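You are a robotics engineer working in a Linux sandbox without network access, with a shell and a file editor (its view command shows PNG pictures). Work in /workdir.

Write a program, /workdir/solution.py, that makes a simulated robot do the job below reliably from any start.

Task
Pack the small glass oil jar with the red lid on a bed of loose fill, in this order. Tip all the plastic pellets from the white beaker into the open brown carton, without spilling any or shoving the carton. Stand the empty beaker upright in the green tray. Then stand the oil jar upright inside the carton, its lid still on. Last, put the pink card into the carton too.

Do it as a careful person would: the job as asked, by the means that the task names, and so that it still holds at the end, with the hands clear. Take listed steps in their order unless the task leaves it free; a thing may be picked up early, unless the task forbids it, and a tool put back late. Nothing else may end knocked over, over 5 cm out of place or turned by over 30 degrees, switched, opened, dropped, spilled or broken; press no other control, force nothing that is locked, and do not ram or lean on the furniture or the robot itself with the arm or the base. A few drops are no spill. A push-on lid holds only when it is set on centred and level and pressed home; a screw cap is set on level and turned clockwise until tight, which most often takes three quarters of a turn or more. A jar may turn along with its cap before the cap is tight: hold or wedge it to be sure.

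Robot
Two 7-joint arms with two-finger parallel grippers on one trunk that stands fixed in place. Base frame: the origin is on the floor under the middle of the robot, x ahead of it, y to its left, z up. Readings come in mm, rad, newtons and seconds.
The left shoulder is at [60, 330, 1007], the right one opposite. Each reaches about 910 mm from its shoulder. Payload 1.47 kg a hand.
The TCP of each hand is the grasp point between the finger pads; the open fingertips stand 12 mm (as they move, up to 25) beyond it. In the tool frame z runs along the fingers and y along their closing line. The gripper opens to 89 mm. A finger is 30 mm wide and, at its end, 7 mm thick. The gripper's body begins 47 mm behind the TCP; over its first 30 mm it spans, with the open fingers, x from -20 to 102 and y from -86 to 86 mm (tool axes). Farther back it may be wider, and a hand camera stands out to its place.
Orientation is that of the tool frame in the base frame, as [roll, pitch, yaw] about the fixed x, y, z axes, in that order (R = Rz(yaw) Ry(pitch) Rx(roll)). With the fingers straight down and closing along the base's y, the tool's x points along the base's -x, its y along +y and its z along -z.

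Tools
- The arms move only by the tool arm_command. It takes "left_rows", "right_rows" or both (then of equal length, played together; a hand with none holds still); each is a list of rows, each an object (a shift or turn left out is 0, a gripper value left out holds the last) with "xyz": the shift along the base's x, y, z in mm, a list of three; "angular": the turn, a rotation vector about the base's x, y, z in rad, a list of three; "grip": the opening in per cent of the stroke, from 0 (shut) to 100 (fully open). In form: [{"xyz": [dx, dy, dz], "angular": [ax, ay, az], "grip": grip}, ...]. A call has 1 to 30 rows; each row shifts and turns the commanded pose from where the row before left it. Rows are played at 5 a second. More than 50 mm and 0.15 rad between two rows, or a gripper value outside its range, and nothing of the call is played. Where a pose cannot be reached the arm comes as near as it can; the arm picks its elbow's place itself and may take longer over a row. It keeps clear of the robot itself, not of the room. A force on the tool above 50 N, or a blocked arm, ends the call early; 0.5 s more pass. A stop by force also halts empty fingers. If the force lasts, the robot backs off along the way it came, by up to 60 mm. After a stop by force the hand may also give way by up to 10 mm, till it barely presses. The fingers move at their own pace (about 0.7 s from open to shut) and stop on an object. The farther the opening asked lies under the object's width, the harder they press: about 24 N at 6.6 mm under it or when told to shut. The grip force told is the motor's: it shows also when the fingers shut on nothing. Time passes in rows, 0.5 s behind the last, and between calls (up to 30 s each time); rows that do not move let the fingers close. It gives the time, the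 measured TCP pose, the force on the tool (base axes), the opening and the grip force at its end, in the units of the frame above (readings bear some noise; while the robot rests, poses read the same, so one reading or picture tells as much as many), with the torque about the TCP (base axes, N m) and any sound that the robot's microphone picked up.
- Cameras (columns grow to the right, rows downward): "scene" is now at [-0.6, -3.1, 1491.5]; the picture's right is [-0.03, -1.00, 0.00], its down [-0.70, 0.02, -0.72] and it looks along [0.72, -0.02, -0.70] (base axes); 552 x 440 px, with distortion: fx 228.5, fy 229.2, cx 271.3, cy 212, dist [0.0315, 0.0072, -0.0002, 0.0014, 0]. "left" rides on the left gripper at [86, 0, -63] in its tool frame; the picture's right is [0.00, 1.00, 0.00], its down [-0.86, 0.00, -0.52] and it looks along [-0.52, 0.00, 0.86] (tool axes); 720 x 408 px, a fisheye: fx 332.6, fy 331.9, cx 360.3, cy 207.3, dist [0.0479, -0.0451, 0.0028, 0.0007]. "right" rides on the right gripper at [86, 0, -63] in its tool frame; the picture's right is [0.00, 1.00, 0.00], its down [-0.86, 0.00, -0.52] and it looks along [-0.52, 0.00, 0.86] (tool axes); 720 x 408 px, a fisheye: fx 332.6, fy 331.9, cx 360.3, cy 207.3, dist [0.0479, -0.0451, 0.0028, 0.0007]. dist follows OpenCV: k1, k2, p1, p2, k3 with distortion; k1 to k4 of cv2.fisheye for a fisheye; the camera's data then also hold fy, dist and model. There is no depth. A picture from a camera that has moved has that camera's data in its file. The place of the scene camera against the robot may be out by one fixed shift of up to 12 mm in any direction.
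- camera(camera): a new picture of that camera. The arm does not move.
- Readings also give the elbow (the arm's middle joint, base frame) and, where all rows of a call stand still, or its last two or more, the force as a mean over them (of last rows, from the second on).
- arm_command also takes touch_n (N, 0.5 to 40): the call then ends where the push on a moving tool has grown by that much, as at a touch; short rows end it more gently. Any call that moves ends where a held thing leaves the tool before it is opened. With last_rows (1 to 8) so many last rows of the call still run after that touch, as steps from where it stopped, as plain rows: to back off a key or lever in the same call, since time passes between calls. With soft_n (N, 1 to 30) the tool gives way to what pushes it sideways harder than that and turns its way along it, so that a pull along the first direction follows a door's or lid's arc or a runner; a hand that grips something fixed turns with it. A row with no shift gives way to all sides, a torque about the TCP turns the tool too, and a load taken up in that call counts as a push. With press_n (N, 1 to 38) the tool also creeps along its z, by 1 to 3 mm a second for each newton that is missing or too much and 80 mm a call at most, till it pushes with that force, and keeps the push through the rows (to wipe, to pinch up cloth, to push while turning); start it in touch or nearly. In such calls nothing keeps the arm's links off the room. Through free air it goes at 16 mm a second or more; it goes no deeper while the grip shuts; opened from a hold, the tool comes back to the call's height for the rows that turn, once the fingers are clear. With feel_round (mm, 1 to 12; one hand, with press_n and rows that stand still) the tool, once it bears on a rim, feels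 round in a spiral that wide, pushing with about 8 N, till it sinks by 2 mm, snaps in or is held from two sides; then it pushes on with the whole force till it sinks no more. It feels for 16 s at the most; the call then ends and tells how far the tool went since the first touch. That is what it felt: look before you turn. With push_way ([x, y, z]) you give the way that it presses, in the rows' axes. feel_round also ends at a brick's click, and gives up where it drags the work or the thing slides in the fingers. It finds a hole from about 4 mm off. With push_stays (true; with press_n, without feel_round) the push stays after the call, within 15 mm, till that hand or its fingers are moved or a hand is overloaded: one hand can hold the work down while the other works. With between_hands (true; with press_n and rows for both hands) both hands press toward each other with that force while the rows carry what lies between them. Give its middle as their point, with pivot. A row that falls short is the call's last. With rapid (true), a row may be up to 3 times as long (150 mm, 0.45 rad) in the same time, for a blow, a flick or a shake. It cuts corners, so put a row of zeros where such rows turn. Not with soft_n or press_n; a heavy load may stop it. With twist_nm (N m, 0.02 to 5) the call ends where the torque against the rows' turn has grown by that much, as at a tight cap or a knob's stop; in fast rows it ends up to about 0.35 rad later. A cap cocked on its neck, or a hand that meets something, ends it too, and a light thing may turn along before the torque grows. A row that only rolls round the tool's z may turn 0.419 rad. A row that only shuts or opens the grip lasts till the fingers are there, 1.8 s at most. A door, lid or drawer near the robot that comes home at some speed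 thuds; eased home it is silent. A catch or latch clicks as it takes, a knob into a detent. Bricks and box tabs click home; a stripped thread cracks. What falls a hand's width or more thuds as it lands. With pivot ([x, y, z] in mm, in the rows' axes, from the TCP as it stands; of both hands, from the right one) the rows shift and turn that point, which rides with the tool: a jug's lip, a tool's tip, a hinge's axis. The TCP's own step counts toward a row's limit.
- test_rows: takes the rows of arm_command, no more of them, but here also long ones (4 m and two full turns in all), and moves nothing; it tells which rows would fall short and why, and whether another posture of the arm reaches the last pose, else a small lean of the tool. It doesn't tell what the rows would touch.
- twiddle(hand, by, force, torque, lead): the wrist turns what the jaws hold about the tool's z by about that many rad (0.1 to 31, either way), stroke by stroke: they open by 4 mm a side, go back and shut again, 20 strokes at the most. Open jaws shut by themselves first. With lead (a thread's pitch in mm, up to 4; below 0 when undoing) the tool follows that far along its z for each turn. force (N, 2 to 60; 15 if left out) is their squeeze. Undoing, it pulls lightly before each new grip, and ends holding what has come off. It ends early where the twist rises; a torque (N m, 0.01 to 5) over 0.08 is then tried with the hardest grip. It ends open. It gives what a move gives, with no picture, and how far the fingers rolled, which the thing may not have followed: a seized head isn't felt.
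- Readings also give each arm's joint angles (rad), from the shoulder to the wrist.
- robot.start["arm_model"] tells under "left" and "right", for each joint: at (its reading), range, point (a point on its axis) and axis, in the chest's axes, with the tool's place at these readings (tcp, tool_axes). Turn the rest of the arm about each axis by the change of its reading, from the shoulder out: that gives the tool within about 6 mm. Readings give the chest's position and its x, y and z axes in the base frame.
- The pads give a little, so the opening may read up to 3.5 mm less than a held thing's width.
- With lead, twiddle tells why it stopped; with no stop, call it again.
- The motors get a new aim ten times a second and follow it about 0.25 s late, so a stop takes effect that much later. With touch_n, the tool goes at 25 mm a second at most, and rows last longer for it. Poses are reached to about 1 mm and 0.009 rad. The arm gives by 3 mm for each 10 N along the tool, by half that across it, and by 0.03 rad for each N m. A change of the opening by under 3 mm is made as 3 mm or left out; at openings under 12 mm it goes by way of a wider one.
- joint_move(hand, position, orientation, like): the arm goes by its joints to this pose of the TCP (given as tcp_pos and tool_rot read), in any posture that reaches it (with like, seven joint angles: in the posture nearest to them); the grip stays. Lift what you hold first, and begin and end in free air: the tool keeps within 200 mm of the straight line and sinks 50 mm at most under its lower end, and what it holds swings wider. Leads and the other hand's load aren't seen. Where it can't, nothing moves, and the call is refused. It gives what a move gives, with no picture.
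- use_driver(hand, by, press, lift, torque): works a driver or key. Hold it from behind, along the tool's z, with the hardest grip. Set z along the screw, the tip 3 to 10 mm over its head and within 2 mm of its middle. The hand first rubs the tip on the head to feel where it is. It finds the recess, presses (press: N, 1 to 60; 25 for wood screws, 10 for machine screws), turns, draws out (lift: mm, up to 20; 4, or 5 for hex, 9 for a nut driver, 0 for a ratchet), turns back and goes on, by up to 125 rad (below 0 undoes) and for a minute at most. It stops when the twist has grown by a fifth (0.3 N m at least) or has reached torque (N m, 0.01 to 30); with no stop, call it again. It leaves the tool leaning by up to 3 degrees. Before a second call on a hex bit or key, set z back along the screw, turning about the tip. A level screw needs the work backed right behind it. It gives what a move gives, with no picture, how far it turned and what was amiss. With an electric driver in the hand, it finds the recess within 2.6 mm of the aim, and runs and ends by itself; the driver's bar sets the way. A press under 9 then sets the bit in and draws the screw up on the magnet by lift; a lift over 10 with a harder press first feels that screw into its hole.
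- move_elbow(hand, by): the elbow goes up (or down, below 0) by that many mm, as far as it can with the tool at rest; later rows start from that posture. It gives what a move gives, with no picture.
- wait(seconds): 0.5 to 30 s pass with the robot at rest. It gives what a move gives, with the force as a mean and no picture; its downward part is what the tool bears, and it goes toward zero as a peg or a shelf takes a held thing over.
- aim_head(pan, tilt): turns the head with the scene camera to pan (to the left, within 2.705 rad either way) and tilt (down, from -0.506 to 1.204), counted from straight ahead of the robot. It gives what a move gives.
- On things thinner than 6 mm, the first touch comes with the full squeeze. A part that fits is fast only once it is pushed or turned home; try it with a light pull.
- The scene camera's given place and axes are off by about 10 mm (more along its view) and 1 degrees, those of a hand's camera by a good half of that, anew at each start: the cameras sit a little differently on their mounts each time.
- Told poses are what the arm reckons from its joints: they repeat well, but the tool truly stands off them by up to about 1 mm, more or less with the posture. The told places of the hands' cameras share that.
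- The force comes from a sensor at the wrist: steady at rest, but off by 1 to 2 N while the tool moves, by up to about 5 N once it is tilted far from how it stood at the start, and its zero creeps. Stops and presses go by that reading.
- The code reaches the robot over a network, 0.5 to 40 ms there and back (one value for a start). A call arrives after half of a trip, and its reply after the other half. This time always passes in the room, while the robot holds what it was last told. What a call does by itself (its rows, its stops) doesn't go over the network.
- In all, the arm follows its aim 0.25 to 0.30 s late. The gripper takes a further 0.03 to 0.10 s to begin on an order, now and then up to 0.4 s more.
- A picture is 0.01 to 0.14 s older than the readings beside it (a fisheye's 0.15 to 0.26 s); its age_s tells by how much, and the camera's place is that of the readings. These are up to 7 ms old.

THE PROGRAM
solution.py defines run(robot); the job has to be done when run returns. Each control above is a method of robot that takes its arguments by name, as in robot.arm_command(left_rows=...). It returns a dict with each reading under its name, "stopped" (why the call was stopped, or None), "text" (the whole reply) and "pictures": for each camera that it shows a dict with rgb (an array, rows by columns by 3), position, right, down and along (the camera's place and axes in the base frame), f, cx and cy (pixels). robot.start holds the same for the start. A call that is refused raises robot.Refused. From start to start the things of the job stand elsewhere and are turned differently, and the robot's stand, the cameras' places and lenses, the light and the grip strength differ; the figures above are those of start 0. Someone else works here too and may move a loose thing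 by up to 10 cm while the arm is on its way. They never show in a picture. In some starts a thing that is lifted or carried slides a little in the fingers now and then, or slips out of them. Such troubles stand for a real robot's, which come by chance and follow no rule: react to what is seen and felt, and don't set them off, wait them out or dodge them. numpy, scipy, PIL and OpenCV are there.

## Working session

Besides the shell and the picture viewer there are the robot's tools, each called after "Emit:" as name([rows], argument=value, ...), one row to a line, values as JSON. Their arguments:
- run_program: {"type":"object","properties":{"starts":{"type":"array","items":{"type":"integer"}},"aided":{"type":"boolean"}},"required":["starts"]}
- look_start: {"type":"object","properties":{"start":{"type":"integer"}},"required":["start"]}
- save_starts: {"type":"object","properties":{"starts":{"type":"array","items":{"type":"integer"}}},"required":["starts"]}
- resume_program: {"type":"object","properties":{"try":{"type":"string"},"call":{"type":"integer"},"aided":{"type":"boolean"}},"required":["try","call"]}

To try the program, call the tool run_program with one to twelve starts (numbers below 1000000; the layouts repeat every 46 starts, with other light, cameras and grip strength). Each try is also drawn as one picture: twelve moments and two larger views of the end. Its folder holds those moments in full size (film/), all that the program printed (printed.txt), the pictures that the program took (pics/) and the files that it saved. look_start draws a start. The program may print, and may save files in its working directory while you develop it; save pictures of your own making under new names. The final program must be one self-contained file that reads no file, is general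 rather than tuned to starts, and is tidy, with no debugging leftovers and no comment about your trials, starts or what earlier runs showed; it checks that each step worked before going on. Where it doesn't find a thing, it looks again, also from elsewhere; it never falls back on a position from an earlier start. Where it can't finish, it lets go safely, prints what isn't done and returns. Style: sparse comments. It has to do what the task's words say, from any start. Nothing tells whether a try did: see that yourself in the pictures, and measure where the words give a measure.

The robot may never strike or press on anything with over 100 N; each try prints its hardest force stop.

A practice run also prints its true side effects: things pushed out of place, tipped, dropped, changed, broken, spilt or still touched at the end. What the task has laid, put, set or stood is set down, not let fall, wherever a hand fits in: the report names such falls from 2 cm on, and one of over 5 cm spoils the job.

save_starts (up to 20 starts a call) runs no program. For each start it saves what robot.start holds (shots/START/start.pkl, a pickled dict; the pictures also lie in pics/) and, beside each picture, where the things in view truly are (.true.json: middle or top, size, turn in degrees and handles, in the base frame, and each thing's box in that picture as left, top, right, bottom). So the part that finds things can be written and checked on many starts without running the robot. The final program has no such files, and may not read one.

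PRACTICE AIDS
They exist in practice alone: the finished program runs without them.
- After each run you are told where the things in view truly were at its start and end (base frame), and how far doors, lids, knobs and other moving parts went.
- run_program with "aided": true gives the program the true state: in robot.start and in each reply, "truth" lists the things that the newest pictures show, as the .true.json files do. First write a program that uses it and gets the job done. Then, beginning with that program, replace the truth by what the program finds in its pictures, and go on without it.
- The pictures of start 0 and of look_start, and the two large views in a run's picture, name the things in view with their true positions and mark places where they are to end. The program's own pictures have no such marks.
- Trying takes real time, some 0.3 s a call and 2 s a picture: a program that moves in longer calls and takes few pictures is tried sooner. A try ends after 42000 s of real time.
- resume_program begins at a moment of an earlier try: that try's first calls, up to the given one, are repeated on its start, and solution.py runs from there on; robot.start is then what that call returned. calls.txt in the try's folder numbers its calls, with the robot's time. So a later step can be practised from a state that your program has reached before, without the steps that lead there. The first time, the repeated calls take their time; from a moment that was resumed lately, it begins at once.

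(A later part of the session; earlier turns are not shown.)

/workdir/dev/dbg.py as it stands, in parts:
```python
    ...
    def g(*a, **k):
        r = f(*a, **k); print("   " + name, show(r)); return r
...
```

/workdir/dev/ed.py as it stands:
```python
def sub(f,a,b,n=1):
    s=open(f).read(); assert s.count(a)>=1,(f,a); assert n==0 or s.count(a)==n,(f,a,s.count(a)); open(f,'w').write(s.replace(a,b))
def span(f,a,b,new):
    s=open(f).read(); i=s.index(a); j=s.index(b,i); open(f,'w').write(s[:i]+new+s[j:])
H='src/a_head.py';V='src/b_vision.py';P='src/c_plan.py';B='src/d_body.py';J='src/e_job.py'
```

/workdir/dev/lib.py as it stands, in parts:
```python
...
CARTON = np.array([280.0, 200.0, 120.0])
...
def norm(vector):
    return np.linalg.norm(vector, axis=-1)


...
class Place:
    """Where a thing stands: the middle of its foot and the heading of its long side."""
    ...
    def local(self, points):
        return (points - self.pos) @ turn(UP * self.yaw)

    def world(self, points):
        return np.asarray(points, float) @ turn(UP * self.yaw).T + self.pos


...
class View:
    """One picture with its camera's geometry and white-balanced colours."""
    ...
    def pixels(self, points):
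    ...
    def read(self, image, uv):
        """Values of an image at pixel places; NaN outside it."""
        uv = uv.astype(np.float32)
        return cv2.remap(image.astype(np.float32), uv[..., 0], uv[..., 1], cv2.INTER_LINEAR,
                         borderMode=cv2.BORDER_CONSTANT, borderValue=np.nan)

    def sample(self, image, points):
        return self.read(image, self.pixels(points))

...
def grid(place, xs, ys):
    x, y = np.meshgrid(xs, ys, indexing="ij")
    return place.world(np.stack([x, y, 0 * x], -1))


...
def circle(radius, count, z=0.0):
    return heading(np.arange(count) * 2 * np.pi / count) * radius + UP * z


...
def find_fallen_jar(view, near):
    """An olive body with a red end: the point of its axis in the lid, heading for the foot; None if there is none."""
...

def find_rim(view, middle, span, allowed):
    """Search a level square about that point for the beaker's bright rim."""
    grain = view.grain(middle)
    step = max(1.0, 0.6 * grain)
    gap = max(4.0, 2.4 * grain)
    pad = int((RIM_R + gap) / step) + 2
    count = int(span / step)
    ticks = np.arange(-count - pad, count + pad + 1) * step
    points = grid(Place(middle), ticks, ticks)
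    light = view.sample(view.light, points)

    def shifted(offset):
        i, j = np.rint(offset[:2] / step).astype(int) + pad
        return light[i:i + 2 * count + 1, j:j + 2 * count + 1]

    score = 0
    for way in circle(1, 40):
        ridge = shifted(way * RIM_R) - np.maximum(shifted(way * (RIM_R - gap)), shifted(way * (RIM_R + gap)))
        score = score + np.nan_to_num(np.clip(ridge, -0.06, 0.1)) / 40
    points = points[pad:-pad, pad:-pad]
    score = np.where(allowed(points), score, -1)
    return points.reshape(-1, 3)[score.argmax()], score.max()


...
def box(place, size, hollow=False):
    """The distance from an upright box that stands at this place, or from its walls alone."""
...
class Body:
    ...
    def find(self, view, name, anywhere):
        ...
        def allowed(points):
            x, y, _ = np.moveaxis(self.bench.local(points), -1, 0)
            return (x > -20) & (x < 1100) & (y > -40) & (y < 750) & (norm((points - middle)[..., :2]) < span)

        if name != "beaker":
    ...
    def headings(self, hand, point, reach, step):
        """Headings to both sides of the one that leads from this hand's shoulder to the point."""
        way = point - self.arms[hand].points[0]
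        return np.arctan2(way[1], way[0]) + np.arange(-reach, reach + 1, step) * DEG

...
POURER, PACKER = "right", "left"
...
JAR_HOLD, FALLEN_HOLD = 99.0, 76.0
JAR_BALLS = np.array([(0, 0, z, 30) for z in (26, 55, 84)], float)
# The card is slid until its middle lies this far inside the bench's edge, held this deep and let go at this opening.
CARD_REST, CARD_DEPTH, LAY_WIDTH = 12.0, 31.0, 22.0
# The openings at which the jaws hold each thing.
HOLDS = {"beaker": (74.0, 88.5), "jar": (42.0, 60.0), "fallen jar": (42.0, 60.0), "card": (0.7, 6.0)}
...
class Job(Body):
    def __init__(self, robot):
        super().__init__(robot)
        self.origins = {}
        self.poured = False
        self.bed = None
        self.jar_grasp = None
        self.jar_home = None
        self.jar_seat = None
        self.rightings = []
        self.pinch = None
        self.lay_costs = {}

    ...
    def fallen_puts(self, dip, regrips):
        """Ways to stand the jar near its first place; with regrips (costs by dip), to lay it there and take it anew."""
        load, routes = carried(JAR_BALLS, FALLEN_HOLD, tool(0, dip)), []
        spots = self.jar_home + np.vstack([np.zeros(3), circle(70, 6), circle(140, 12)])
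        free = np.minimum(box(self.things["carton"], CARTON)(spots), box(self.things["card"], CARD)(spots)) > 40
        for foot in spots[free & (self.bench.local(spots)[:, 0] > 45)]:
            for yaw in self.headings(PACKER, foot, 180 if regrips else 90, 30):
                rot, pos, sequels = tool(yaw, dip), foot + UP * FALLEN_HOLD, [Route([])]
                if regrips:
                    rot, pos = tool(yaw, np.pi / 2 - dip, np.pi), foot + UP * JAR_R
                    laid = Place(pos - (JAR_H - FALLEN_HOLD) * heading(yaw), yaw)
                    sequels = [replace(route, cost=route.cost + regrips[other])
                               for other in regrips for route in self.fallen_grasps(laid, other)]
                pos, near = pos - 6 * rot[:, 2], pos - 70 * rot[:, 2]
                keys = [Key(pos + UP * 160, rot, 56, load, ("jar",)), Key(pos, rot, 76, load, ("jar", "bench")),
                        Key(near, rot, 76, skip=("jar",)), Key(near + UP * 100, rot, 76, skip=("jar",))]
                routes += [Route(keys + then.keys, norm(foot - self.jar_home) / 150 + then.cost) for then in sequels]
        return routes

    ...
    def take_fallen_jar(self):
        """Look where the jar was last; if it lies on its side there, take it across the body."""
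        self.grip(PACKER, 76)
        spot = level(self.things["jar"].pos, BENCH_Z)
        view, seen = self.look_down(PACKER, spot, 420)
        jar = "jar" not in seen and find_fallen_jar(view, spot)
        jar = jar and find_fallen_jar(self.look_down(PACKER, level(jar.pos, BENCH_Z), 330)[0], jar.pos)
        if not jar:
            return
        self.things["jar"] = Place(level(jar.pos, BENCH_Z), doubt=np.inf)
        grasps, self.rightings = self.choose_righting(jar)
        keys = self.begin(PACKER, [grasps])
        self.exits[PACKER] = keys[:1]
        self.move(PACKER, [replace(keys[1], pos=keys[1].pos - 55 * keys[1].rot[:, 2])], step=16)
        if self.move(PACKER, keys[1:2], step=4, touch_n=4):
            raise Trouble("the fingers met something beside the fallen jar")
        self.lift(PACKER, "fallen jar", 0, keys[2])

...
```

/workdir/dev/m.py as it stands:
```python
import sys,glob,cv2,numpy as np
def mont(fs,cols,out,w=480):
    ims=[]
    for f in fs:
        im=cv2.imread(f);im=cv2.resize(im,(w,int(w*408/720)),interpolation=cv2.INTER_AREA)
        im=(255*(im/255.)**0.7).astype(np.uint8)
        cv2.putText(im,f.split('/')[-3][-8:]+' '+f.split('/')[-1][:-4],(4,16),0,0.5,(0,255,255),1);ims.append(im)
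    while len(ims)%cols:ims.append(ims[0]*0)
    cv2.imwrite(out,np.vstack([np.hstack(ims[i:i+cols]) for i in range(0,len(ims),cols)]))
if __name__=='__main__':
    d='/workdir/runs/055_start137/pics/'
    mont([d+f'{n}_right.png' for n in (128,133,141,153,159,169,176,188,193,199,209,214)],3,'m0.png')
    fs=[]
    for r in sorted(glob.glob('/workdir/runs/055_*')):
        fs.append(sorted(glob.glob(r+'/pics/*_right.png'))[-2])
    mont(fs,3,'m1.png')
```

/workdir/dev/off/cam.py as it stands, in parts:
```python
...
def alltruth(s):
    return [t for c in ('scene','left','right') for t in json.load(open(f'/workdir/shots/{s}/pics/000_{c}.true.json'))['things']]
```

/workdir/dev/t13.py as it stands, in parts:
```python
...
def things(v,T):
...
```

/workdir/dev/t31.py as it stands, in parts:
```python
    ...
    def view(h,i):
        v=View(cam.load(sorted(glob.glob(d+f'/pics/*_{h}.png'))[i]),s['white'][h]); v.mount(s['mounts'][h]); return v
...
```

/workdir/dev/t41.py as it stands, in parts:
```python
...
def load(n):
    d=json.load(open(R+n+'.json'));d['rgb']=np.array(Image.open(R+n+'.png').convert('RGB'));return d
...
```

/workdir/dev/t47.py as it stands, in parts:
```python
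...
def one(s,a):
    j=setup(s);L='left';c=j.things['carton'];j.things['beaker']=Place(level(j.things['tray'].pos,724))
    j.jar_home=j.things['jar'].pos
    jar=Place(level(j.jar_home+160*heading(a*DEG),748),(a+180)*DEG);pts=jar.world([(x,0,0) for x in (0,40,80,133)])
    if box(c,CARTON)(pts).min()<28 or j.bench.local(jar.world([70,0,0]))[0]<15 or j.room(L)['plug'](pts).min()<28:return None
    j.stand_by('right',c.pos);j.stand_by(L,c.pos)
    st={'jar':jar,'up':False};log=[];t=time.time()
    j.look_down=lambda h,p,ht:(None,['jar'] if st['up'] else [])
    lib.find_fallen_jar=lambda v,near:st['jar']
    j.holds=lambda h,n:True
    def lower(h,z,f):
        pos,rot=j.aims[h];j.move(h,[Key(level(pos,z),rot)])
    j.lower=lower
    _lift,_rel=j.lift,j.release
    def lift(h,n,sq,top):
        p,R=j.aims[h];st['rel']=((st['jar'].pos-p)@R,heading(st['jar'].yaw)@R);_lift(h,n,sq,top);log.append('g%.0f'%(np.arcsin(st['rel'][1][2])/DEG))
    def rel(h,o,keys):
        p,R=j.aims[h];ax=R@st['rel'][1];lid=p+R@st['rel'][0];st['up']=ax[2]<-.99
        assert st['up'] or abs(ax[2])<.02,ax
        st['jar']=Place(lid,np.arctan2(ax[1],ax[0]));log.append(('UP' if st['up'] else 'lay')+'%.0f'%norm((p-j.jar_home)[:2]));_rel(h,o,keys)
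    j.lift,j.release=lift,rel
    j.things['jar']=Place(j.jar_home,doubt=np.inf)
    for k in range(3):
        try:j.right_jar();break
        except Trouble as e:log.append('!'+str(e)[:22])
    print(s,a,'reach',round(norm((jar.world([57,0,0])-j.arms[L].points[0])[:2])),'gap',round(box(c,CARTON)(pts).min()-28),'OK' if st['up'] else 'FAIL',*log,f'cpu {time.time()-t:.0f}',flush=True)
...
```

```bash
cd /workdir/dev; ls ../runs/062_start178/pics/*.png | xargs -n1 basename | tr '\n' ' '; python3 - <<'E'
from m import *
fs=sorted(glob.glob('/workdir/runs/062_start178/pics/*_left.png'))
mont(fs[:15],3,'m0.png')
E
sed -n 1,200p src/b_vision.py
```

```text
139_left.png 142_left.png 161_left.png 165_left.png 190_left.png 194_left.png 212_left.png 216_left.png 220_left.png 222_right.png 226_left.png 229_left.png 236_left.png 239_right.png 241_left.png 250_left.png 252_right.png 257_left.png 264_right.png 268_left.png 272_right.png 281_left.png 289_right.png 294_left.png 300_left.png 305_left.png 310_left.png 315_left.png 321_left.png 326_left.png # ---------------------------------------------------------------- seeing

class View:
    """One picture with its camera's geometry and white-balanced colours."""

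    def __init__(self, picture, white=None):
        self.rgb = picture["rgb"]
        self.fisheye = picture["model"] == "fisheye"
        self.dist = np.array(picture["dist"], float)
        self.K = np.array([[picture["f"], 0, picture["cx"]], [0, picture["fy"], picture["cy"]], [0, 0, 1]])
        self.told_pos = np.array(picture["position"], float)
        axes = np.stack([picture["right"], picture["down"], picture["along"]], 1)
        self.told_axes = Rotation.from_matrix(axes).as_matrix()
        self.mount(np.zeros(6))
        smooth = cv2.GaussianBlur(self.rgb.astype(np.float32), (0, 0), 0.9) + 3
        self.white = np.median(smooth[smooth.min(2) > 25], 0) if white is None else white
        log = np.log(smooth / self.white)
        self.red, self.blue = log[..., 0] - log[..., 1], log[..., 2] - log[..., 1]
        self.light = np.log((smooth / self.white).mean(2))

    def mount(self, error):
        """Apply the camera's mounting error: a shift and a turn in its own axes."""
        self.pos = self.told_pos + self.told_axes @ error[:3]
        self.axes = self.told_axes @ turn(error[3:])

    def pixels(self, points):
        x, y, z = np.moveaxis((points - self.pos) @ self.axes, -1, 0)
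        k = self.dist
        if self.fisheye:
            off = np.hypot(x, y) + 1e-9
            angle = np.arctan2(off, z)
            gain = angle * np.polyval([k[3], k[2], k[1], k[0], 1], angle ** 2) / off
            u, v, seen = x * gain, y * gain, angle < 1.03
        else:
            a, b = x / np.maximum(z, 1), y / np.maximum(z, 1)
            rr = a * a + b * b
            gain = np.polyval([k[4], k[1], k[0], 1], rr)
            u = a * gain + 2 * k[2] * a * b + k[3] * (rr + 2 * a * a)
            v = b * gain + 2 * k[3] * a * b + k[2] * (rr + 2 * b * b)
            seen = z > 1
        uv = np.stack([u * self.K[0, 0] + self.K[0, 2], v * self.K[1, 1] + self.K[1, 2]], -1)
        return np.where(seen[..., None], uv, -1e3)

    def normals(self, points, ways):
        """The picture's unit normals to lines that run these ways through these points."""
        along = self.pixels(points + 0.2 * ways) - self.pixels(points)
        return along[:, ::-1] * (-1, 1) / (norm(along)[:, None] + 1e-9)

    def on_plane(self, uv, z):
        undistort = cv2.fisheye.undistortPoints if self.fisheye else cv2.undistortPoints
        flat = undistort(np.asarray(uv, float).reshape(-1, 1, 2), self.K, self.dist).reshape(-1, 2)
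        rays = np.c_[flat, np.ones(len(flat))] @ self.axes.T
        return self.pos + rays * (z - self.pos[2]) / np.minimum(rays[:, 2:], -0.02)

    def read(self, image, uv):
        """Values of an image at pixel places; NaN outside it."""
        uv = uv.astype(np.float32)
        return cv2.remap(image.astype(np.float32), uv[..., 0], uv[..., 1], cv2.INTER_LINEAR,
                         borderMode=cv2.BORDER_CONSTANT, borderValue=np.nan)

    def sample(self, image, points):
        return self.read(image, self.pixels(points))

    def grain(self, point):
        """The size of a pixel at that point, in mm."""
        return norm(point - self.pos) / self.K[0, 0]

    def mask(self, colour):
        red, blue = self.red, self.blue
        if colour == "pink":
            found = (red > 0.2) & (red < 0.65) & (blue > np.maximum(0.1, red / 4)) & (blue < red + 0.02)
            found &= self.light > -0.6
        elif colour == "green":
            found = (red < -0.3) & (blue < -0.12) & (blue > red)
        elif colour == "red":
            found = (red > 0.62) & (abs(blue) < 0.28)
        else:
            found = (red > 0.1) & (red < 0.55) & (blue < -0.16) & (blue > -0.3 - 1.2 * red)
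        found = cv2.morphologyEx(found.astype(np.uint8), cv2.MORPH_OPEN, np.ones((3, 3)))
        return cv2.morphologyEx(found, cv2.MORPH_CLOSE, np.ones((3, 3)))


def calibrate(view, light, pos, rot, width):
    """A hand camera's mounting error, from where it shows the open fingers; None if they don't show well."""
    runs = [np.linspace(*ends, 11) for ends in np.array(FINGER_EDGES) + (0, width / 2, 0)]
    edge = np.vstack([run * (1, side, 1) for side in (1, -1) for run in runs]) @ rot.T + pos
    way = np.vstack([np.gradient(run, axis=0) * (side, 1, side) for side in (1, -1) for run in runs]) @ rot.T
    view.mount(np.zeros(6))
    outward = view.normals(edge, way)
    ticks = np.arange(-15, 15.1, 1.25)
    shifts = np.stack(np.meshgrid(ticks, ticks, 2 * ticks), -1).reshape(-1, 3)
    uv = view.pixels(edge - (shifts @ view.axes.T)[:, None])
    rise = view.read(light, uv + 2.5 * outward) - view.read(light, uv - 2.5 * outward)
    usual = np.array([5, 5, 10, 0.008, 0.008, 0.008])
    best, most = None, 0.55
    for shift in shifts[np.argsort(-np.tanh(np.nan_to_num(rise) / 0.3).mean(1))[:6]]:
        error = np.r_[shift, 0, 0, 0]
        for span in (5, 3, 2):
            view.mount(error)
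            lines = view.pixels(edge)[:, None] + outward[:, None] * np.arange(-span, span + 0.01, 0.1)[:, None]
            outer, inner = (np.exp(view.read(light, lines + side * outward[:, None])) for side in (1, -1))
            rise = gaussian_filter1d(np.nan_to_num(outer - inner), 5, axis=1, mode="nearest")
            peak = rise.argmax(1)
            good = (rise.max(1) > 0.04) & (peak % (rise.shape[1] - 1) > 0)
            seen = lines[np.arange(len(peak)), peak]

            def misfit(u):
                view.mount(u)
                return np.r_[((view.pixels(edge) - seen) * outward).sum(1)[good], u / usual]

            fit = least_squares(misfit, error, x_scale=usual, loss="cauchy", f_scale=0.7, max_nfev=15)
            error = fit.x
        agreeing = np.exp(-fit.fun[:-6] ** 2).sum() / len(edge)
        if agreeing > most:
            best, most = error, agreeing
    return best


def grid(place, xs, ys):
    x, y = np.meshgrid(xs, ys, indexing="ij")
    return place.world(np.stack([x, y, 0 * x], -1))


def slab(length, width, z, cut=0.0):
    """The corners of a level rectangle, cut off by so much."""
    corners = [(length / 2 - a, width / 2 - b) for a, b in ((cut, 0), (0, cut))][:1 + (cut > 0)]
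    return np.array([(i * x, j * y, z) for x, y in corners for i in (-1, 1) for j in (-1, 1)])


def circle(radius, count, z=0.0):
    return heading(np.arange(count) * 2 * np.pi / count) * radius + UP * z


SOLIDS = {
    "carton": ("brown", np.vstack([slab(*CARTON[:2], 0), slab(*CARTON)])),
    "tray": ("green", np.vstack([slab(*(TRAY[:2] - 8), 0, 6), slab(*TRAY, 6)])),
    "card": ("pink", slab(*CARD)),
    "jar": ("red", np.vstack([circle(LID_R, 16, JAR_H - LID_H), circle(LID_R, 16, JAR_H - 1.5),
                              circle(LID_R - 1, 16, JAR_H)])),
}


def outline(view, points, z):
    """The outline that these points show to the camera, cast on a level plane."""
    cast = view.pos + (points - view.pos) * ((z - view.pos[2]) / (points[:, 2:] - view.pos[2]))
    return cast[cv2.convexHull(cast[:, :2].astype(np.float32), returnPoints=False).ravel(), :2]


def outside(polygon, points):
    edges = np.roll(polygon, -1, 0) - polygon
    normals = edges[:, ::-1] * (1, -1) / norm(edges)[:, None]
    return (points @ normals.T - (polygon * normals).sum(1)).max(1)


def find_solid(view, name, allowed, foot=BENCH_Z, least=0.6):
    """Fit a thing's outline to the patches of its colour; None unless enough of the outline shows."""
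    colour, shape = SOLIDS[name]
    z = foot + shape[:, 2].mean()
    contours, _ = cv2.findContours(view.mask(colour), cv2.RETR_EXTERNAL, cv2.CHAIN_APPROX_NONE)
    best, best_share = None, least
    for contour in sorted(contours, key=len, reverse=True)[:12]:
        edge = view.on_plane(contour[::1 + len(contour) // 400, 0], z)
        middle = level(edge.mean(0), foot)
        if len(edge) < 15 or not allowed(middle):
            continue
        expected = cv2.contourArea(outline(view, shape + middle, z).astype(np.float32))
        if not 0.35 < cv2.contourArea(edge[:, :2].astype(np.float32)) / expected < 1.5:
            continue
        slant = norm(edge - view.pos) / (view.pos[2] - z)
        grain = view.grain(edge) * np.sqrt(slant)

        def misfit(u):
            off = outside(outline(view, Place(level(u, foot), u[2]).world(shape), z), edge[:, :2]) / grain + 0.5
            return np.where(off > 0, off / np.sqrt(1 + abs(off) / 4), off / np.sqrt(1 + off ** 2 / 3))

        yaws = [0.0] if name == "jar" else np.arange(6) * 30 * DEG
        fits = [least_squares(misfit, level(middle, yaw), x_scale=(1, 1, 0.01), max_nfev=40) for yaw in yaws]
        u = min(fits, key=lambda fit: fit.cost).x
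        place = Place(level(u, foot), 0.0 if name == "jar" else wrap(u[2], np.pi))
        polygon = outline(view, place.world(shape), z)
        closed = np.vstack([polygon, polygon[:1]])
        run = np.r_[0, np.cumsum(norm(np.diff(closed, axis=0)))]
        marks = np.stack([np.interp(np.linspace(0, run[-1], 100), run, c) for c in closed.T], 1)
        gaps = norm(marks[:, None] - edge[None, :, :2])
        slack = np.ptp(shape[:, 0]) * max(0.015, 3 / (view.pos[2] - z))
        share = np.mean((gaps < 2 * grain + np.maximum(slack, slant)).any(1))
        if share > best_share and allowed(place.pos):
            best, best_share = place, share
    return best


def lid_sag(view, foot):
    """How far the lid shows below its place on a jar whose foot is here."""
    red, sags, scores = view.mask("red") * 2.0 - 1, np.arange(0, 70, 2), []
    for sag in sags:
        corners = view.pixels(SOLIDS["jar"][1] + foot - UP * sag).astype(np.int32)
        patch = cv2.fillConvexPoly(np.zeros(red.shape, np.uint8), cv2.convexHull(corners), 1)
        scores.append(red[patch > 0].sum())
    return sags[np.argmax(scores)]
```

View /workdir/dev/m0.png

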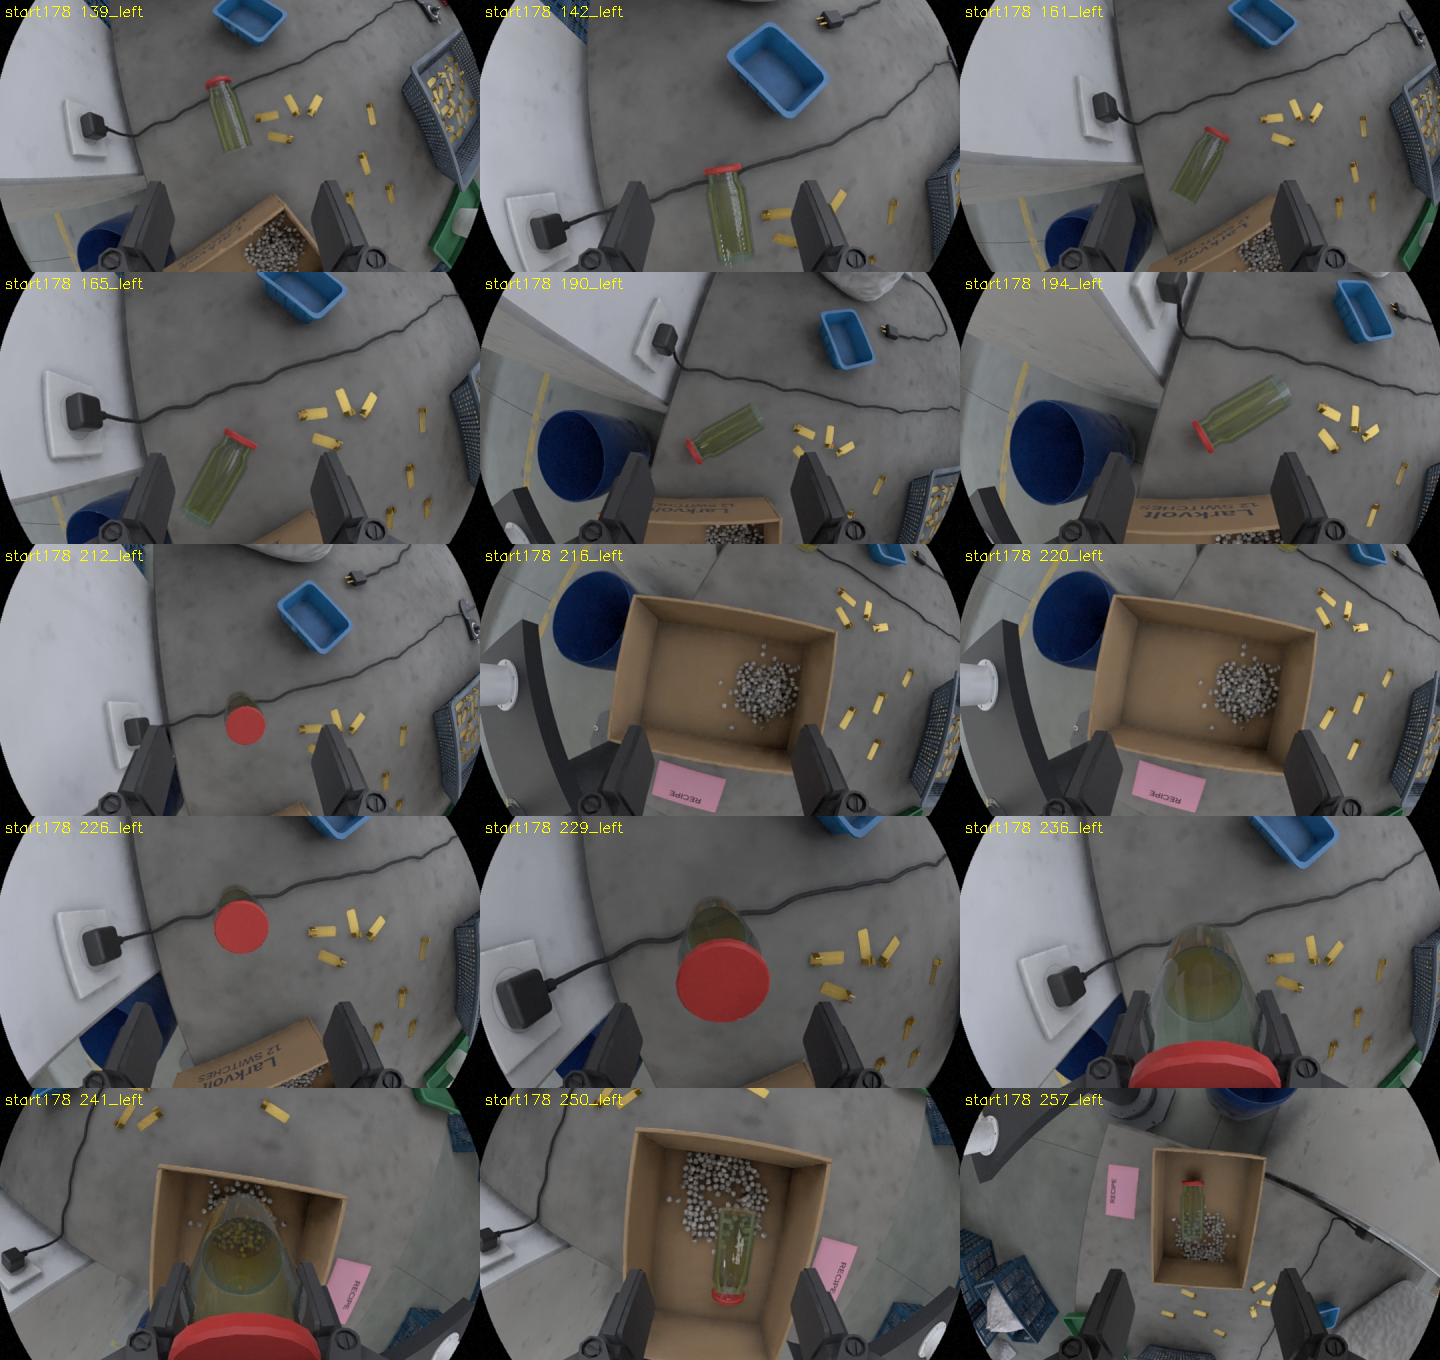

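```bash
cd /workdir/dev; cat > t49.py <<'E'
import pickle,glob,cam,sys
from lib import *
def rough(view,spots):
    patches=view.sample(view.light,spots[:,None]+np.vstack([circle(r,2*r) for r in range(3,40,3)]))
    return np.ptp(patches,axis=1)
ims=[]
for f,home in [('062_start178/pics/139',(756,270)),('062_start178/pics/142',(756,270)),('062_start178/pics/190',(756,270)),('056_start146/pics/111',(691,338)),('056_start146/pics/133',(691,338)),('058_start168/pics/A',(754,352)),('058_start158/pics/A',(783,354)),('055_start160/pics/A',(723,357)),('055_start142/pics/A',(631,500)),('056_start156/pics/A',(753,449)),('059_start177/pics/A',(660,430)),('056_start152/pics/A',(752,328))]:
    if f.endswith('A'):
        fs=[g for g in sorted(glob.glob('/workdir/runs/'+f[:-1]+'*_left.png')) if int(g.split('/')[-1][:3])>90]
        f=min(fs,key=lambda g:norm(np.array(cam.load(g)['position'])-(*home,1100)))
    else:f='/workdir/runs/'+f+'_left.png'
    v=View(cam.load(f));spots=np.array([*home,720.])+np.vstack([np.zeros(3),circle(70,6),circle(140,12)])
    r=rough(v,spots);im=(255*(v.rgb[...,::-1]/255.)**.7).astype(np.uint8).copy()
    for s,x in zip(spots,r):
        cv2.polylines(im,[v.pixels(s+circle(39,24)).astype(np.int32)],True,(0,200,0) if x<.4 else (0,0,255),1)
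        cv2.putText(im,'%.2f'%x,tuple((v.pixels(s[None])[0]+(-14,4)).astype(int).tolist()),0,.42,(255,255,0),1)
    ims.append(im[:,110:610])
cv2.imwrite('m0.png',np.vstack([np.hstack(ims[i:i+3]) for i in range(0,12,3)]))
E
python3 t49.py
```

```text
(no output)
```

View /workdir/dev/m0.png

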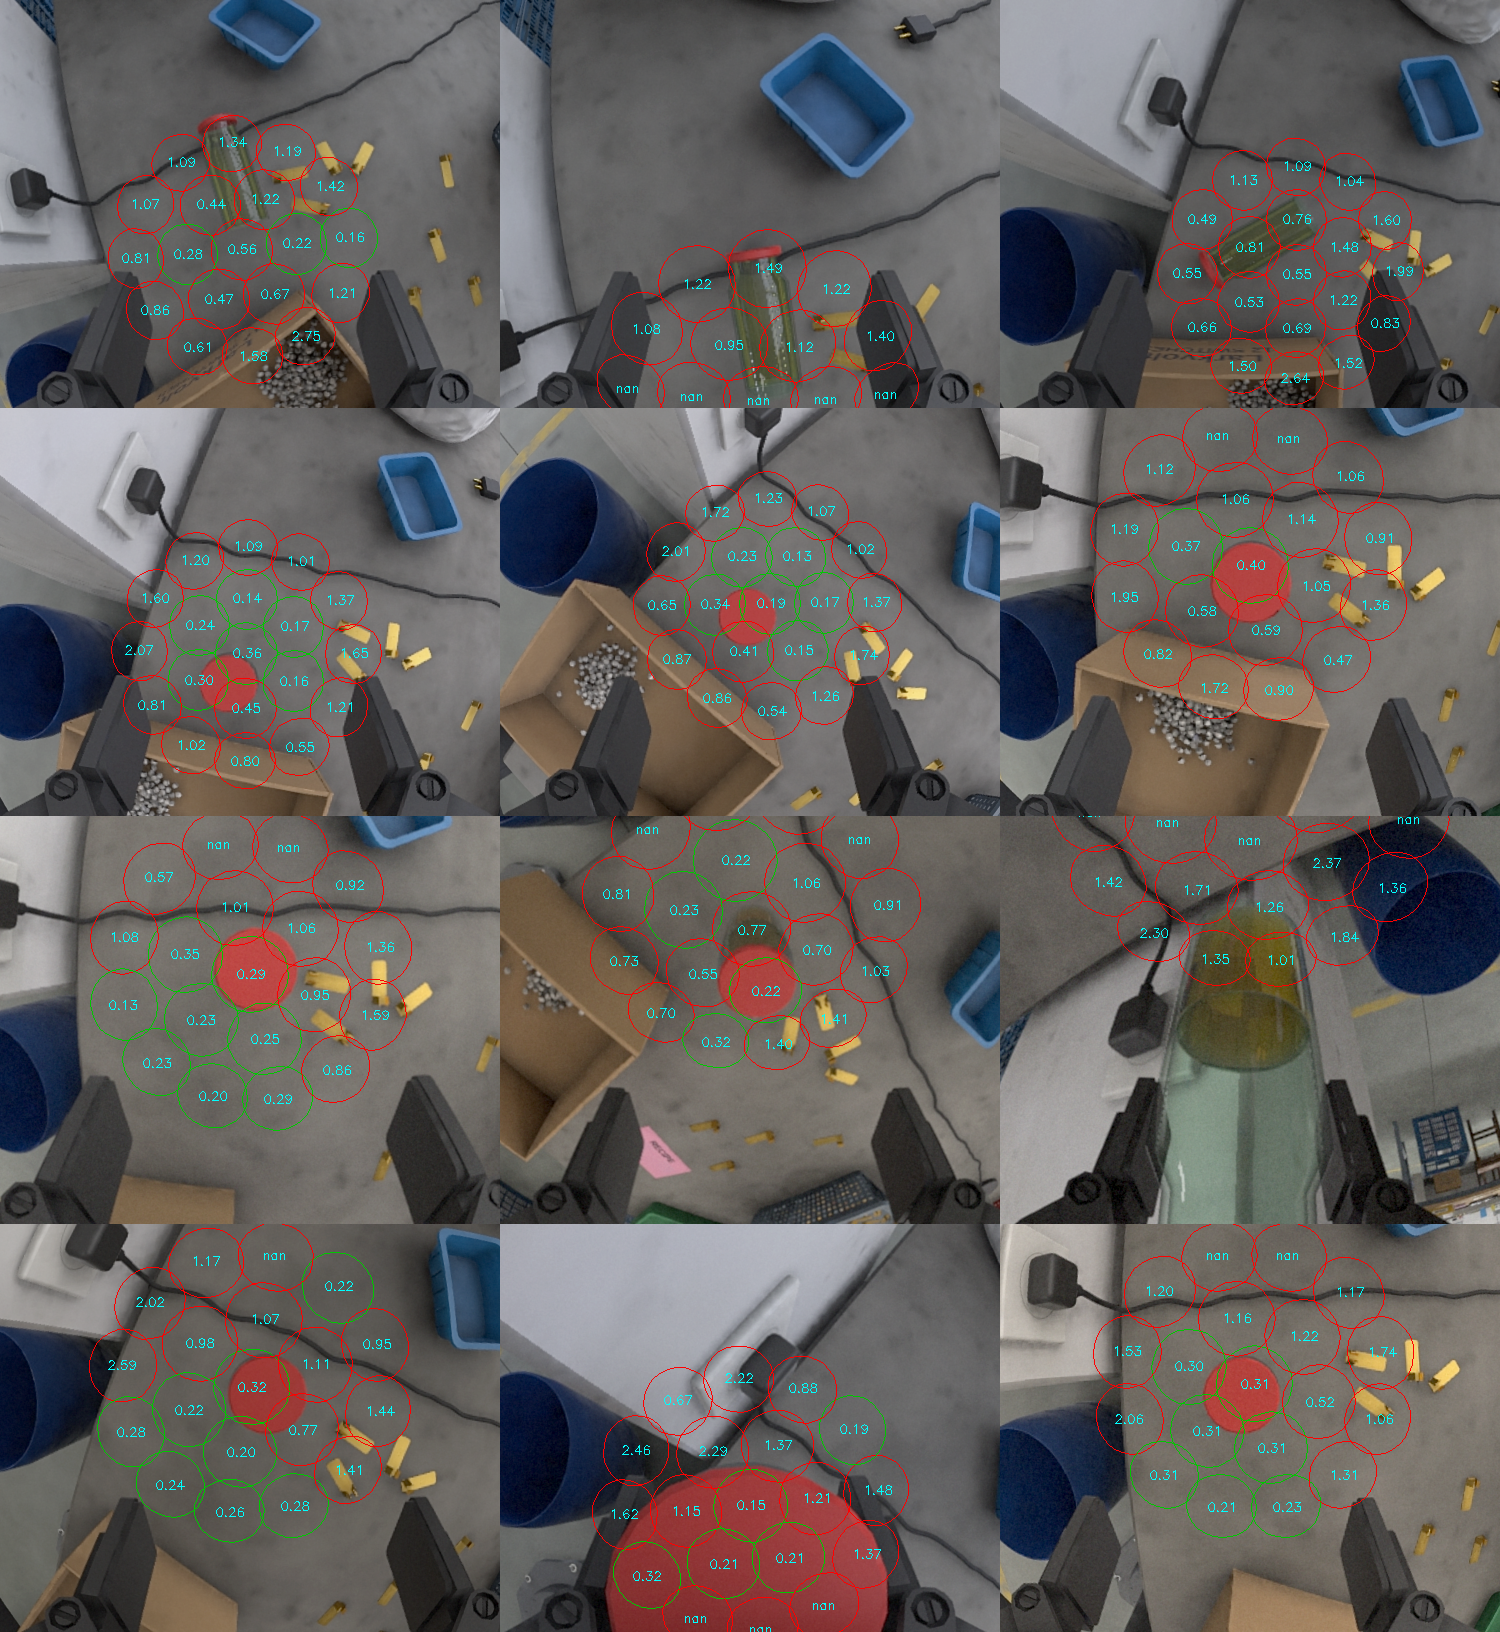

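```bash
cd /workdir/dev; python3 - <<'E'
from ed import *
sub(V,'''def find_rim(view, middle, span, allowed):''','''def bare(view, spots):
    """Which of these spots of the bench show as plain as most of it, with nothing lying there."""
    light = view.sample(view.light, spots[:, None] + np.vstack([circle(r, 2 * r) for r in range(3, 36, 3)]))
    return np.all(abs(light - np.median(light[light > -np.inf])) < 0.42, 1)


def find_rim(view, middle, span, allowed):''')
E
cat src/[a-y]_*.py > lib.py
python3 - <<'E'
s=open('/workdir/dev/t49.py').read()
s=s.replace("spots=np.array([*home,720.])+np.vstack([np.zeros(3),circle(70,6),circle(140,12)])","spots=grid(Place(np.array([*home,720.])),*[np.arange(-210,211,35)]*2).reshape(-1,3)")
s=s.replace("r=rough(v,spots)","r=bare(v,spots)")
i=s.index("        cv2.polylines");j=s.index("    ims.append")
s=s[:i]+"        cv2.circle(im,tuple(v.pixels(s[None])[0].astype(int).tolist()),4 if x else 2,(0,230,0) if x else (0,0,255),-1)\n"+s[j:]
s=s.replace("('055_start142/pics/A',(631,500))","('062_start178/pics/161',(756,270))").replace("('059_start177/pics/A',(660,430))","('059_start178/pics/136',(756,270))")
open('/workdir/dev/t49.py','w').write(s)
E
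python3 t49.py
```

```text
(no output)
```

View /workdir/dev/m0.png

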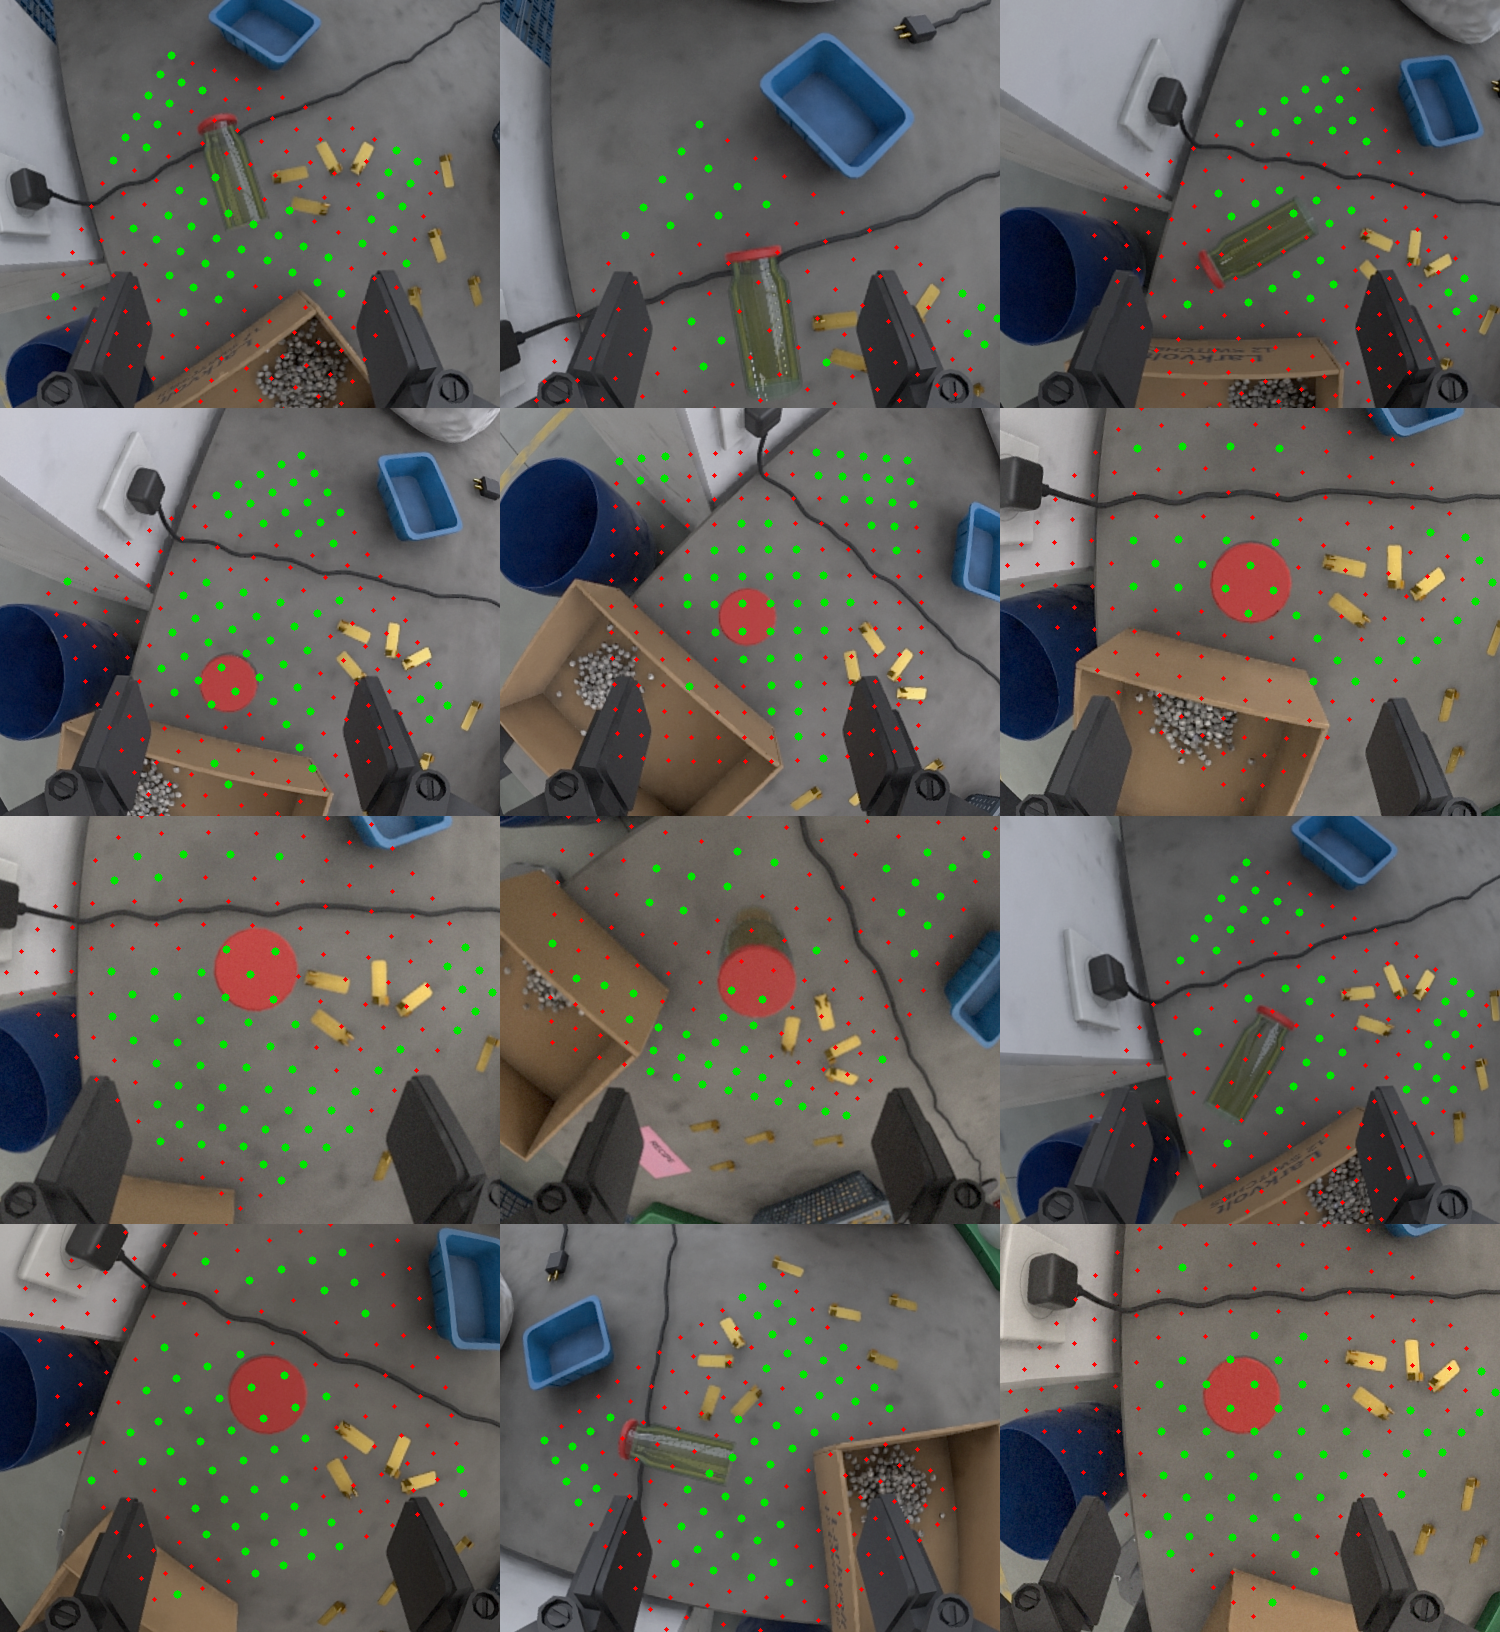

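```bash
cd /workdir/dev; python3 - <<'E'
from ed import *
span(J,'        spots = self.jar_home + np.vstack([np.zeros(3), circle(70, 6), circle(140, 12)])','            for yaw in self.headings(PACKER, foot, 180 if','''        spots = self.jar_home + JAR_SPOTS[self.bare]
        spots = spots[(self.bench.local(spots)[:, 0] > 45) & (box(self.things["carton"], CARTON)(spots) > 40)]
        for foot in spots[::1 + len(spots) // 20] if regrips else spots:
''')
sub(J,'''JAR_BALLS = np.array([(0, 0, z, 30) for z in (26, 55, 84)], float)
''','''JAR_BALLS = np.array([(0, 0, z, 30) for z in (26, 55, 84)], float)
# Where a fallen jar may be put on the bench, counted from its first place.
JAR_SPOTS = np.vstack([np.zeros(3)] + [circle(36 * ring, 6 * ring) for ring in range(1, 6)])
''')
sub(J,'''        self.jar_home = None
''','''        self.jar_home = None
        self.bare = norm(JAR_SPOTS) == 0
''')
sub(J,'''        jar = "jar" not in seen and find_fallen_jar(view, spot)
''','''        self.bare |= bare(view, self.jar_home + JAR_SPOTS)
        jar = "jar" not in seen and find_fallen_jar(view, spot)
''')
sub(B,'''            return (x > -20) & (x < 1100) & (y > -40) & (y < 750) & (norm((points - middle)[..., :2]) < span)
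''','''            reach = np.min([norm((points - arm.points[0])[..., :2]) for arm in self.arms.values()], 0)
            return (x > -20) & (y > -40) & (y < 750) & (reach < 1020) & (norm((points - middle)[..., :2]) < span)
''')
sub(V,'''    return np.all(abs(light - np.median(light[light > -np.inf])) < 0.42, 1)''','''    return np.all(abs(light - np.nanmedian(light)) < 0.42, 1)''')
s=open('t47.py').read()
s=s.replace("    j.holds=","""    brass=np.array([t['centre'][:2] for t in cam.alltruth(s) if t['name']=='brass contact'])
    def bare(v,sp):
        l=j.bench.local(sp);jp=st['jar'].world([(x,0,0) for x in (0,40,80,133)])
        return (abs(l[:,1]-600-.16*l[:,0])>45)&(norm(sp[:,None,:2]-brass).min(1)>52)&(box(c,CARTON)(sp)>60)&(norm(sp[:,None,:2]-jp[:,:2]).min(1)>50)
    lib.bare=bare
    j.holds=""")
open('t47.py','w').write(s)
E
cat src/[a-y]_*.py > lib.py; awk 'length>120' lib.py
(timeout 575 python3 -W ignore t47.py "range(0,46,4)" > a.txt 2>&1 & timeout 575 python3 -W ignore t47.py "range(2,46,4)" > b.txt 2>&1; wait); cat a.txt b.txt | sort -n | cut -c1-150; cat a.txt b.txt | grep -c OK;  cat a.txt b.txt | grep -c FAIL
```

```text
                                                                             ~~~^^^^^
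                                                                             ~~~^^^^^
                                                 ~~~~~~~~~~~~~^~~~~~
                                                 ~~~~~~~~~~~~~^~~~~~
                 ~~~~^^^^^^^^^^^^^^^^^^^^^^^^^^^^^^^^^
                 ~~~~^^^^^^^^^^^^^^^^^^^^^^^^^^^^^^^^^
        ~~~~~~~~~~~^^
        ~~~~~~~~~~~^^
    for a in eval(sys.argv[2]) if len(sys.argv)>2 else range(s*17%60,360,60):one(s,a)
    for a in eval(sys.argv[2]) if len(sys.argv)>2 else range(s*17%60,360,60):one(s,a)
    return (abs(l[:,1]-600-.16*l[:,0])>45)&(norm(sp[:,None,:2]-brass).min(1)>52)&(box(c,CARTON)(sp)>60)&(norm(sp[:,None,:2]-jp[:,:2]).min(1)>50)
    return (abs(l[:,1]-600-.16*l[:,0])>45)&(norm(sp[:,None,:2]-brass).min(1)>52)&(box(c,CARTON)(sp)>60)&(norm(sp[:,None,:2]-jp[:,:2]).min(1)>50)
    self.bare |= bare(view, self.jar_home + JAR_SPOTS)
    self.bare |= bare(view, self.jar_home + JAR_SPOTS)
    self.take_fallen_jar()
    self.take_fallen_jar()
    try:j.right_jar();break
    try:j.right_jar();break
    ~~~~~~~~~~~~~~~~~~~~^^
    ~~~~~~~~~~~~~~~~~~~~^^
  File "/workdir/dev/lib.py", line 1255, in take_fallen_jar
  File "/workdir/dev/lib.py", line 1255, in take_fallen_jar
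  File "/workdir/dev/lib.py", line 1273, in right_jar
  File "/workdir/dev/lib.py", line 1273, in right_jar
  File "/workdir/dev/t47.py", line 17, in bare
  File "/workdir/dev/t47.py", line 17, in bare
  File "/workdir/dev/t47.py", line 33, in one
  File "/workdir/dev/t47.py", line 33, in one
  File "/workdir/dev/t47.py", line 37, in <module>
  File "/workdir/dev/t47.py", line 37, in <module>
Traceback (most recent call last):
Traceback (most recent call last):
ValueError: operands could not be broadcast together with shapes (91,1,2) (0,) 
ValueError: operands could not be broadcast together with shapes (91,1,2) (0,) 
0
0
```

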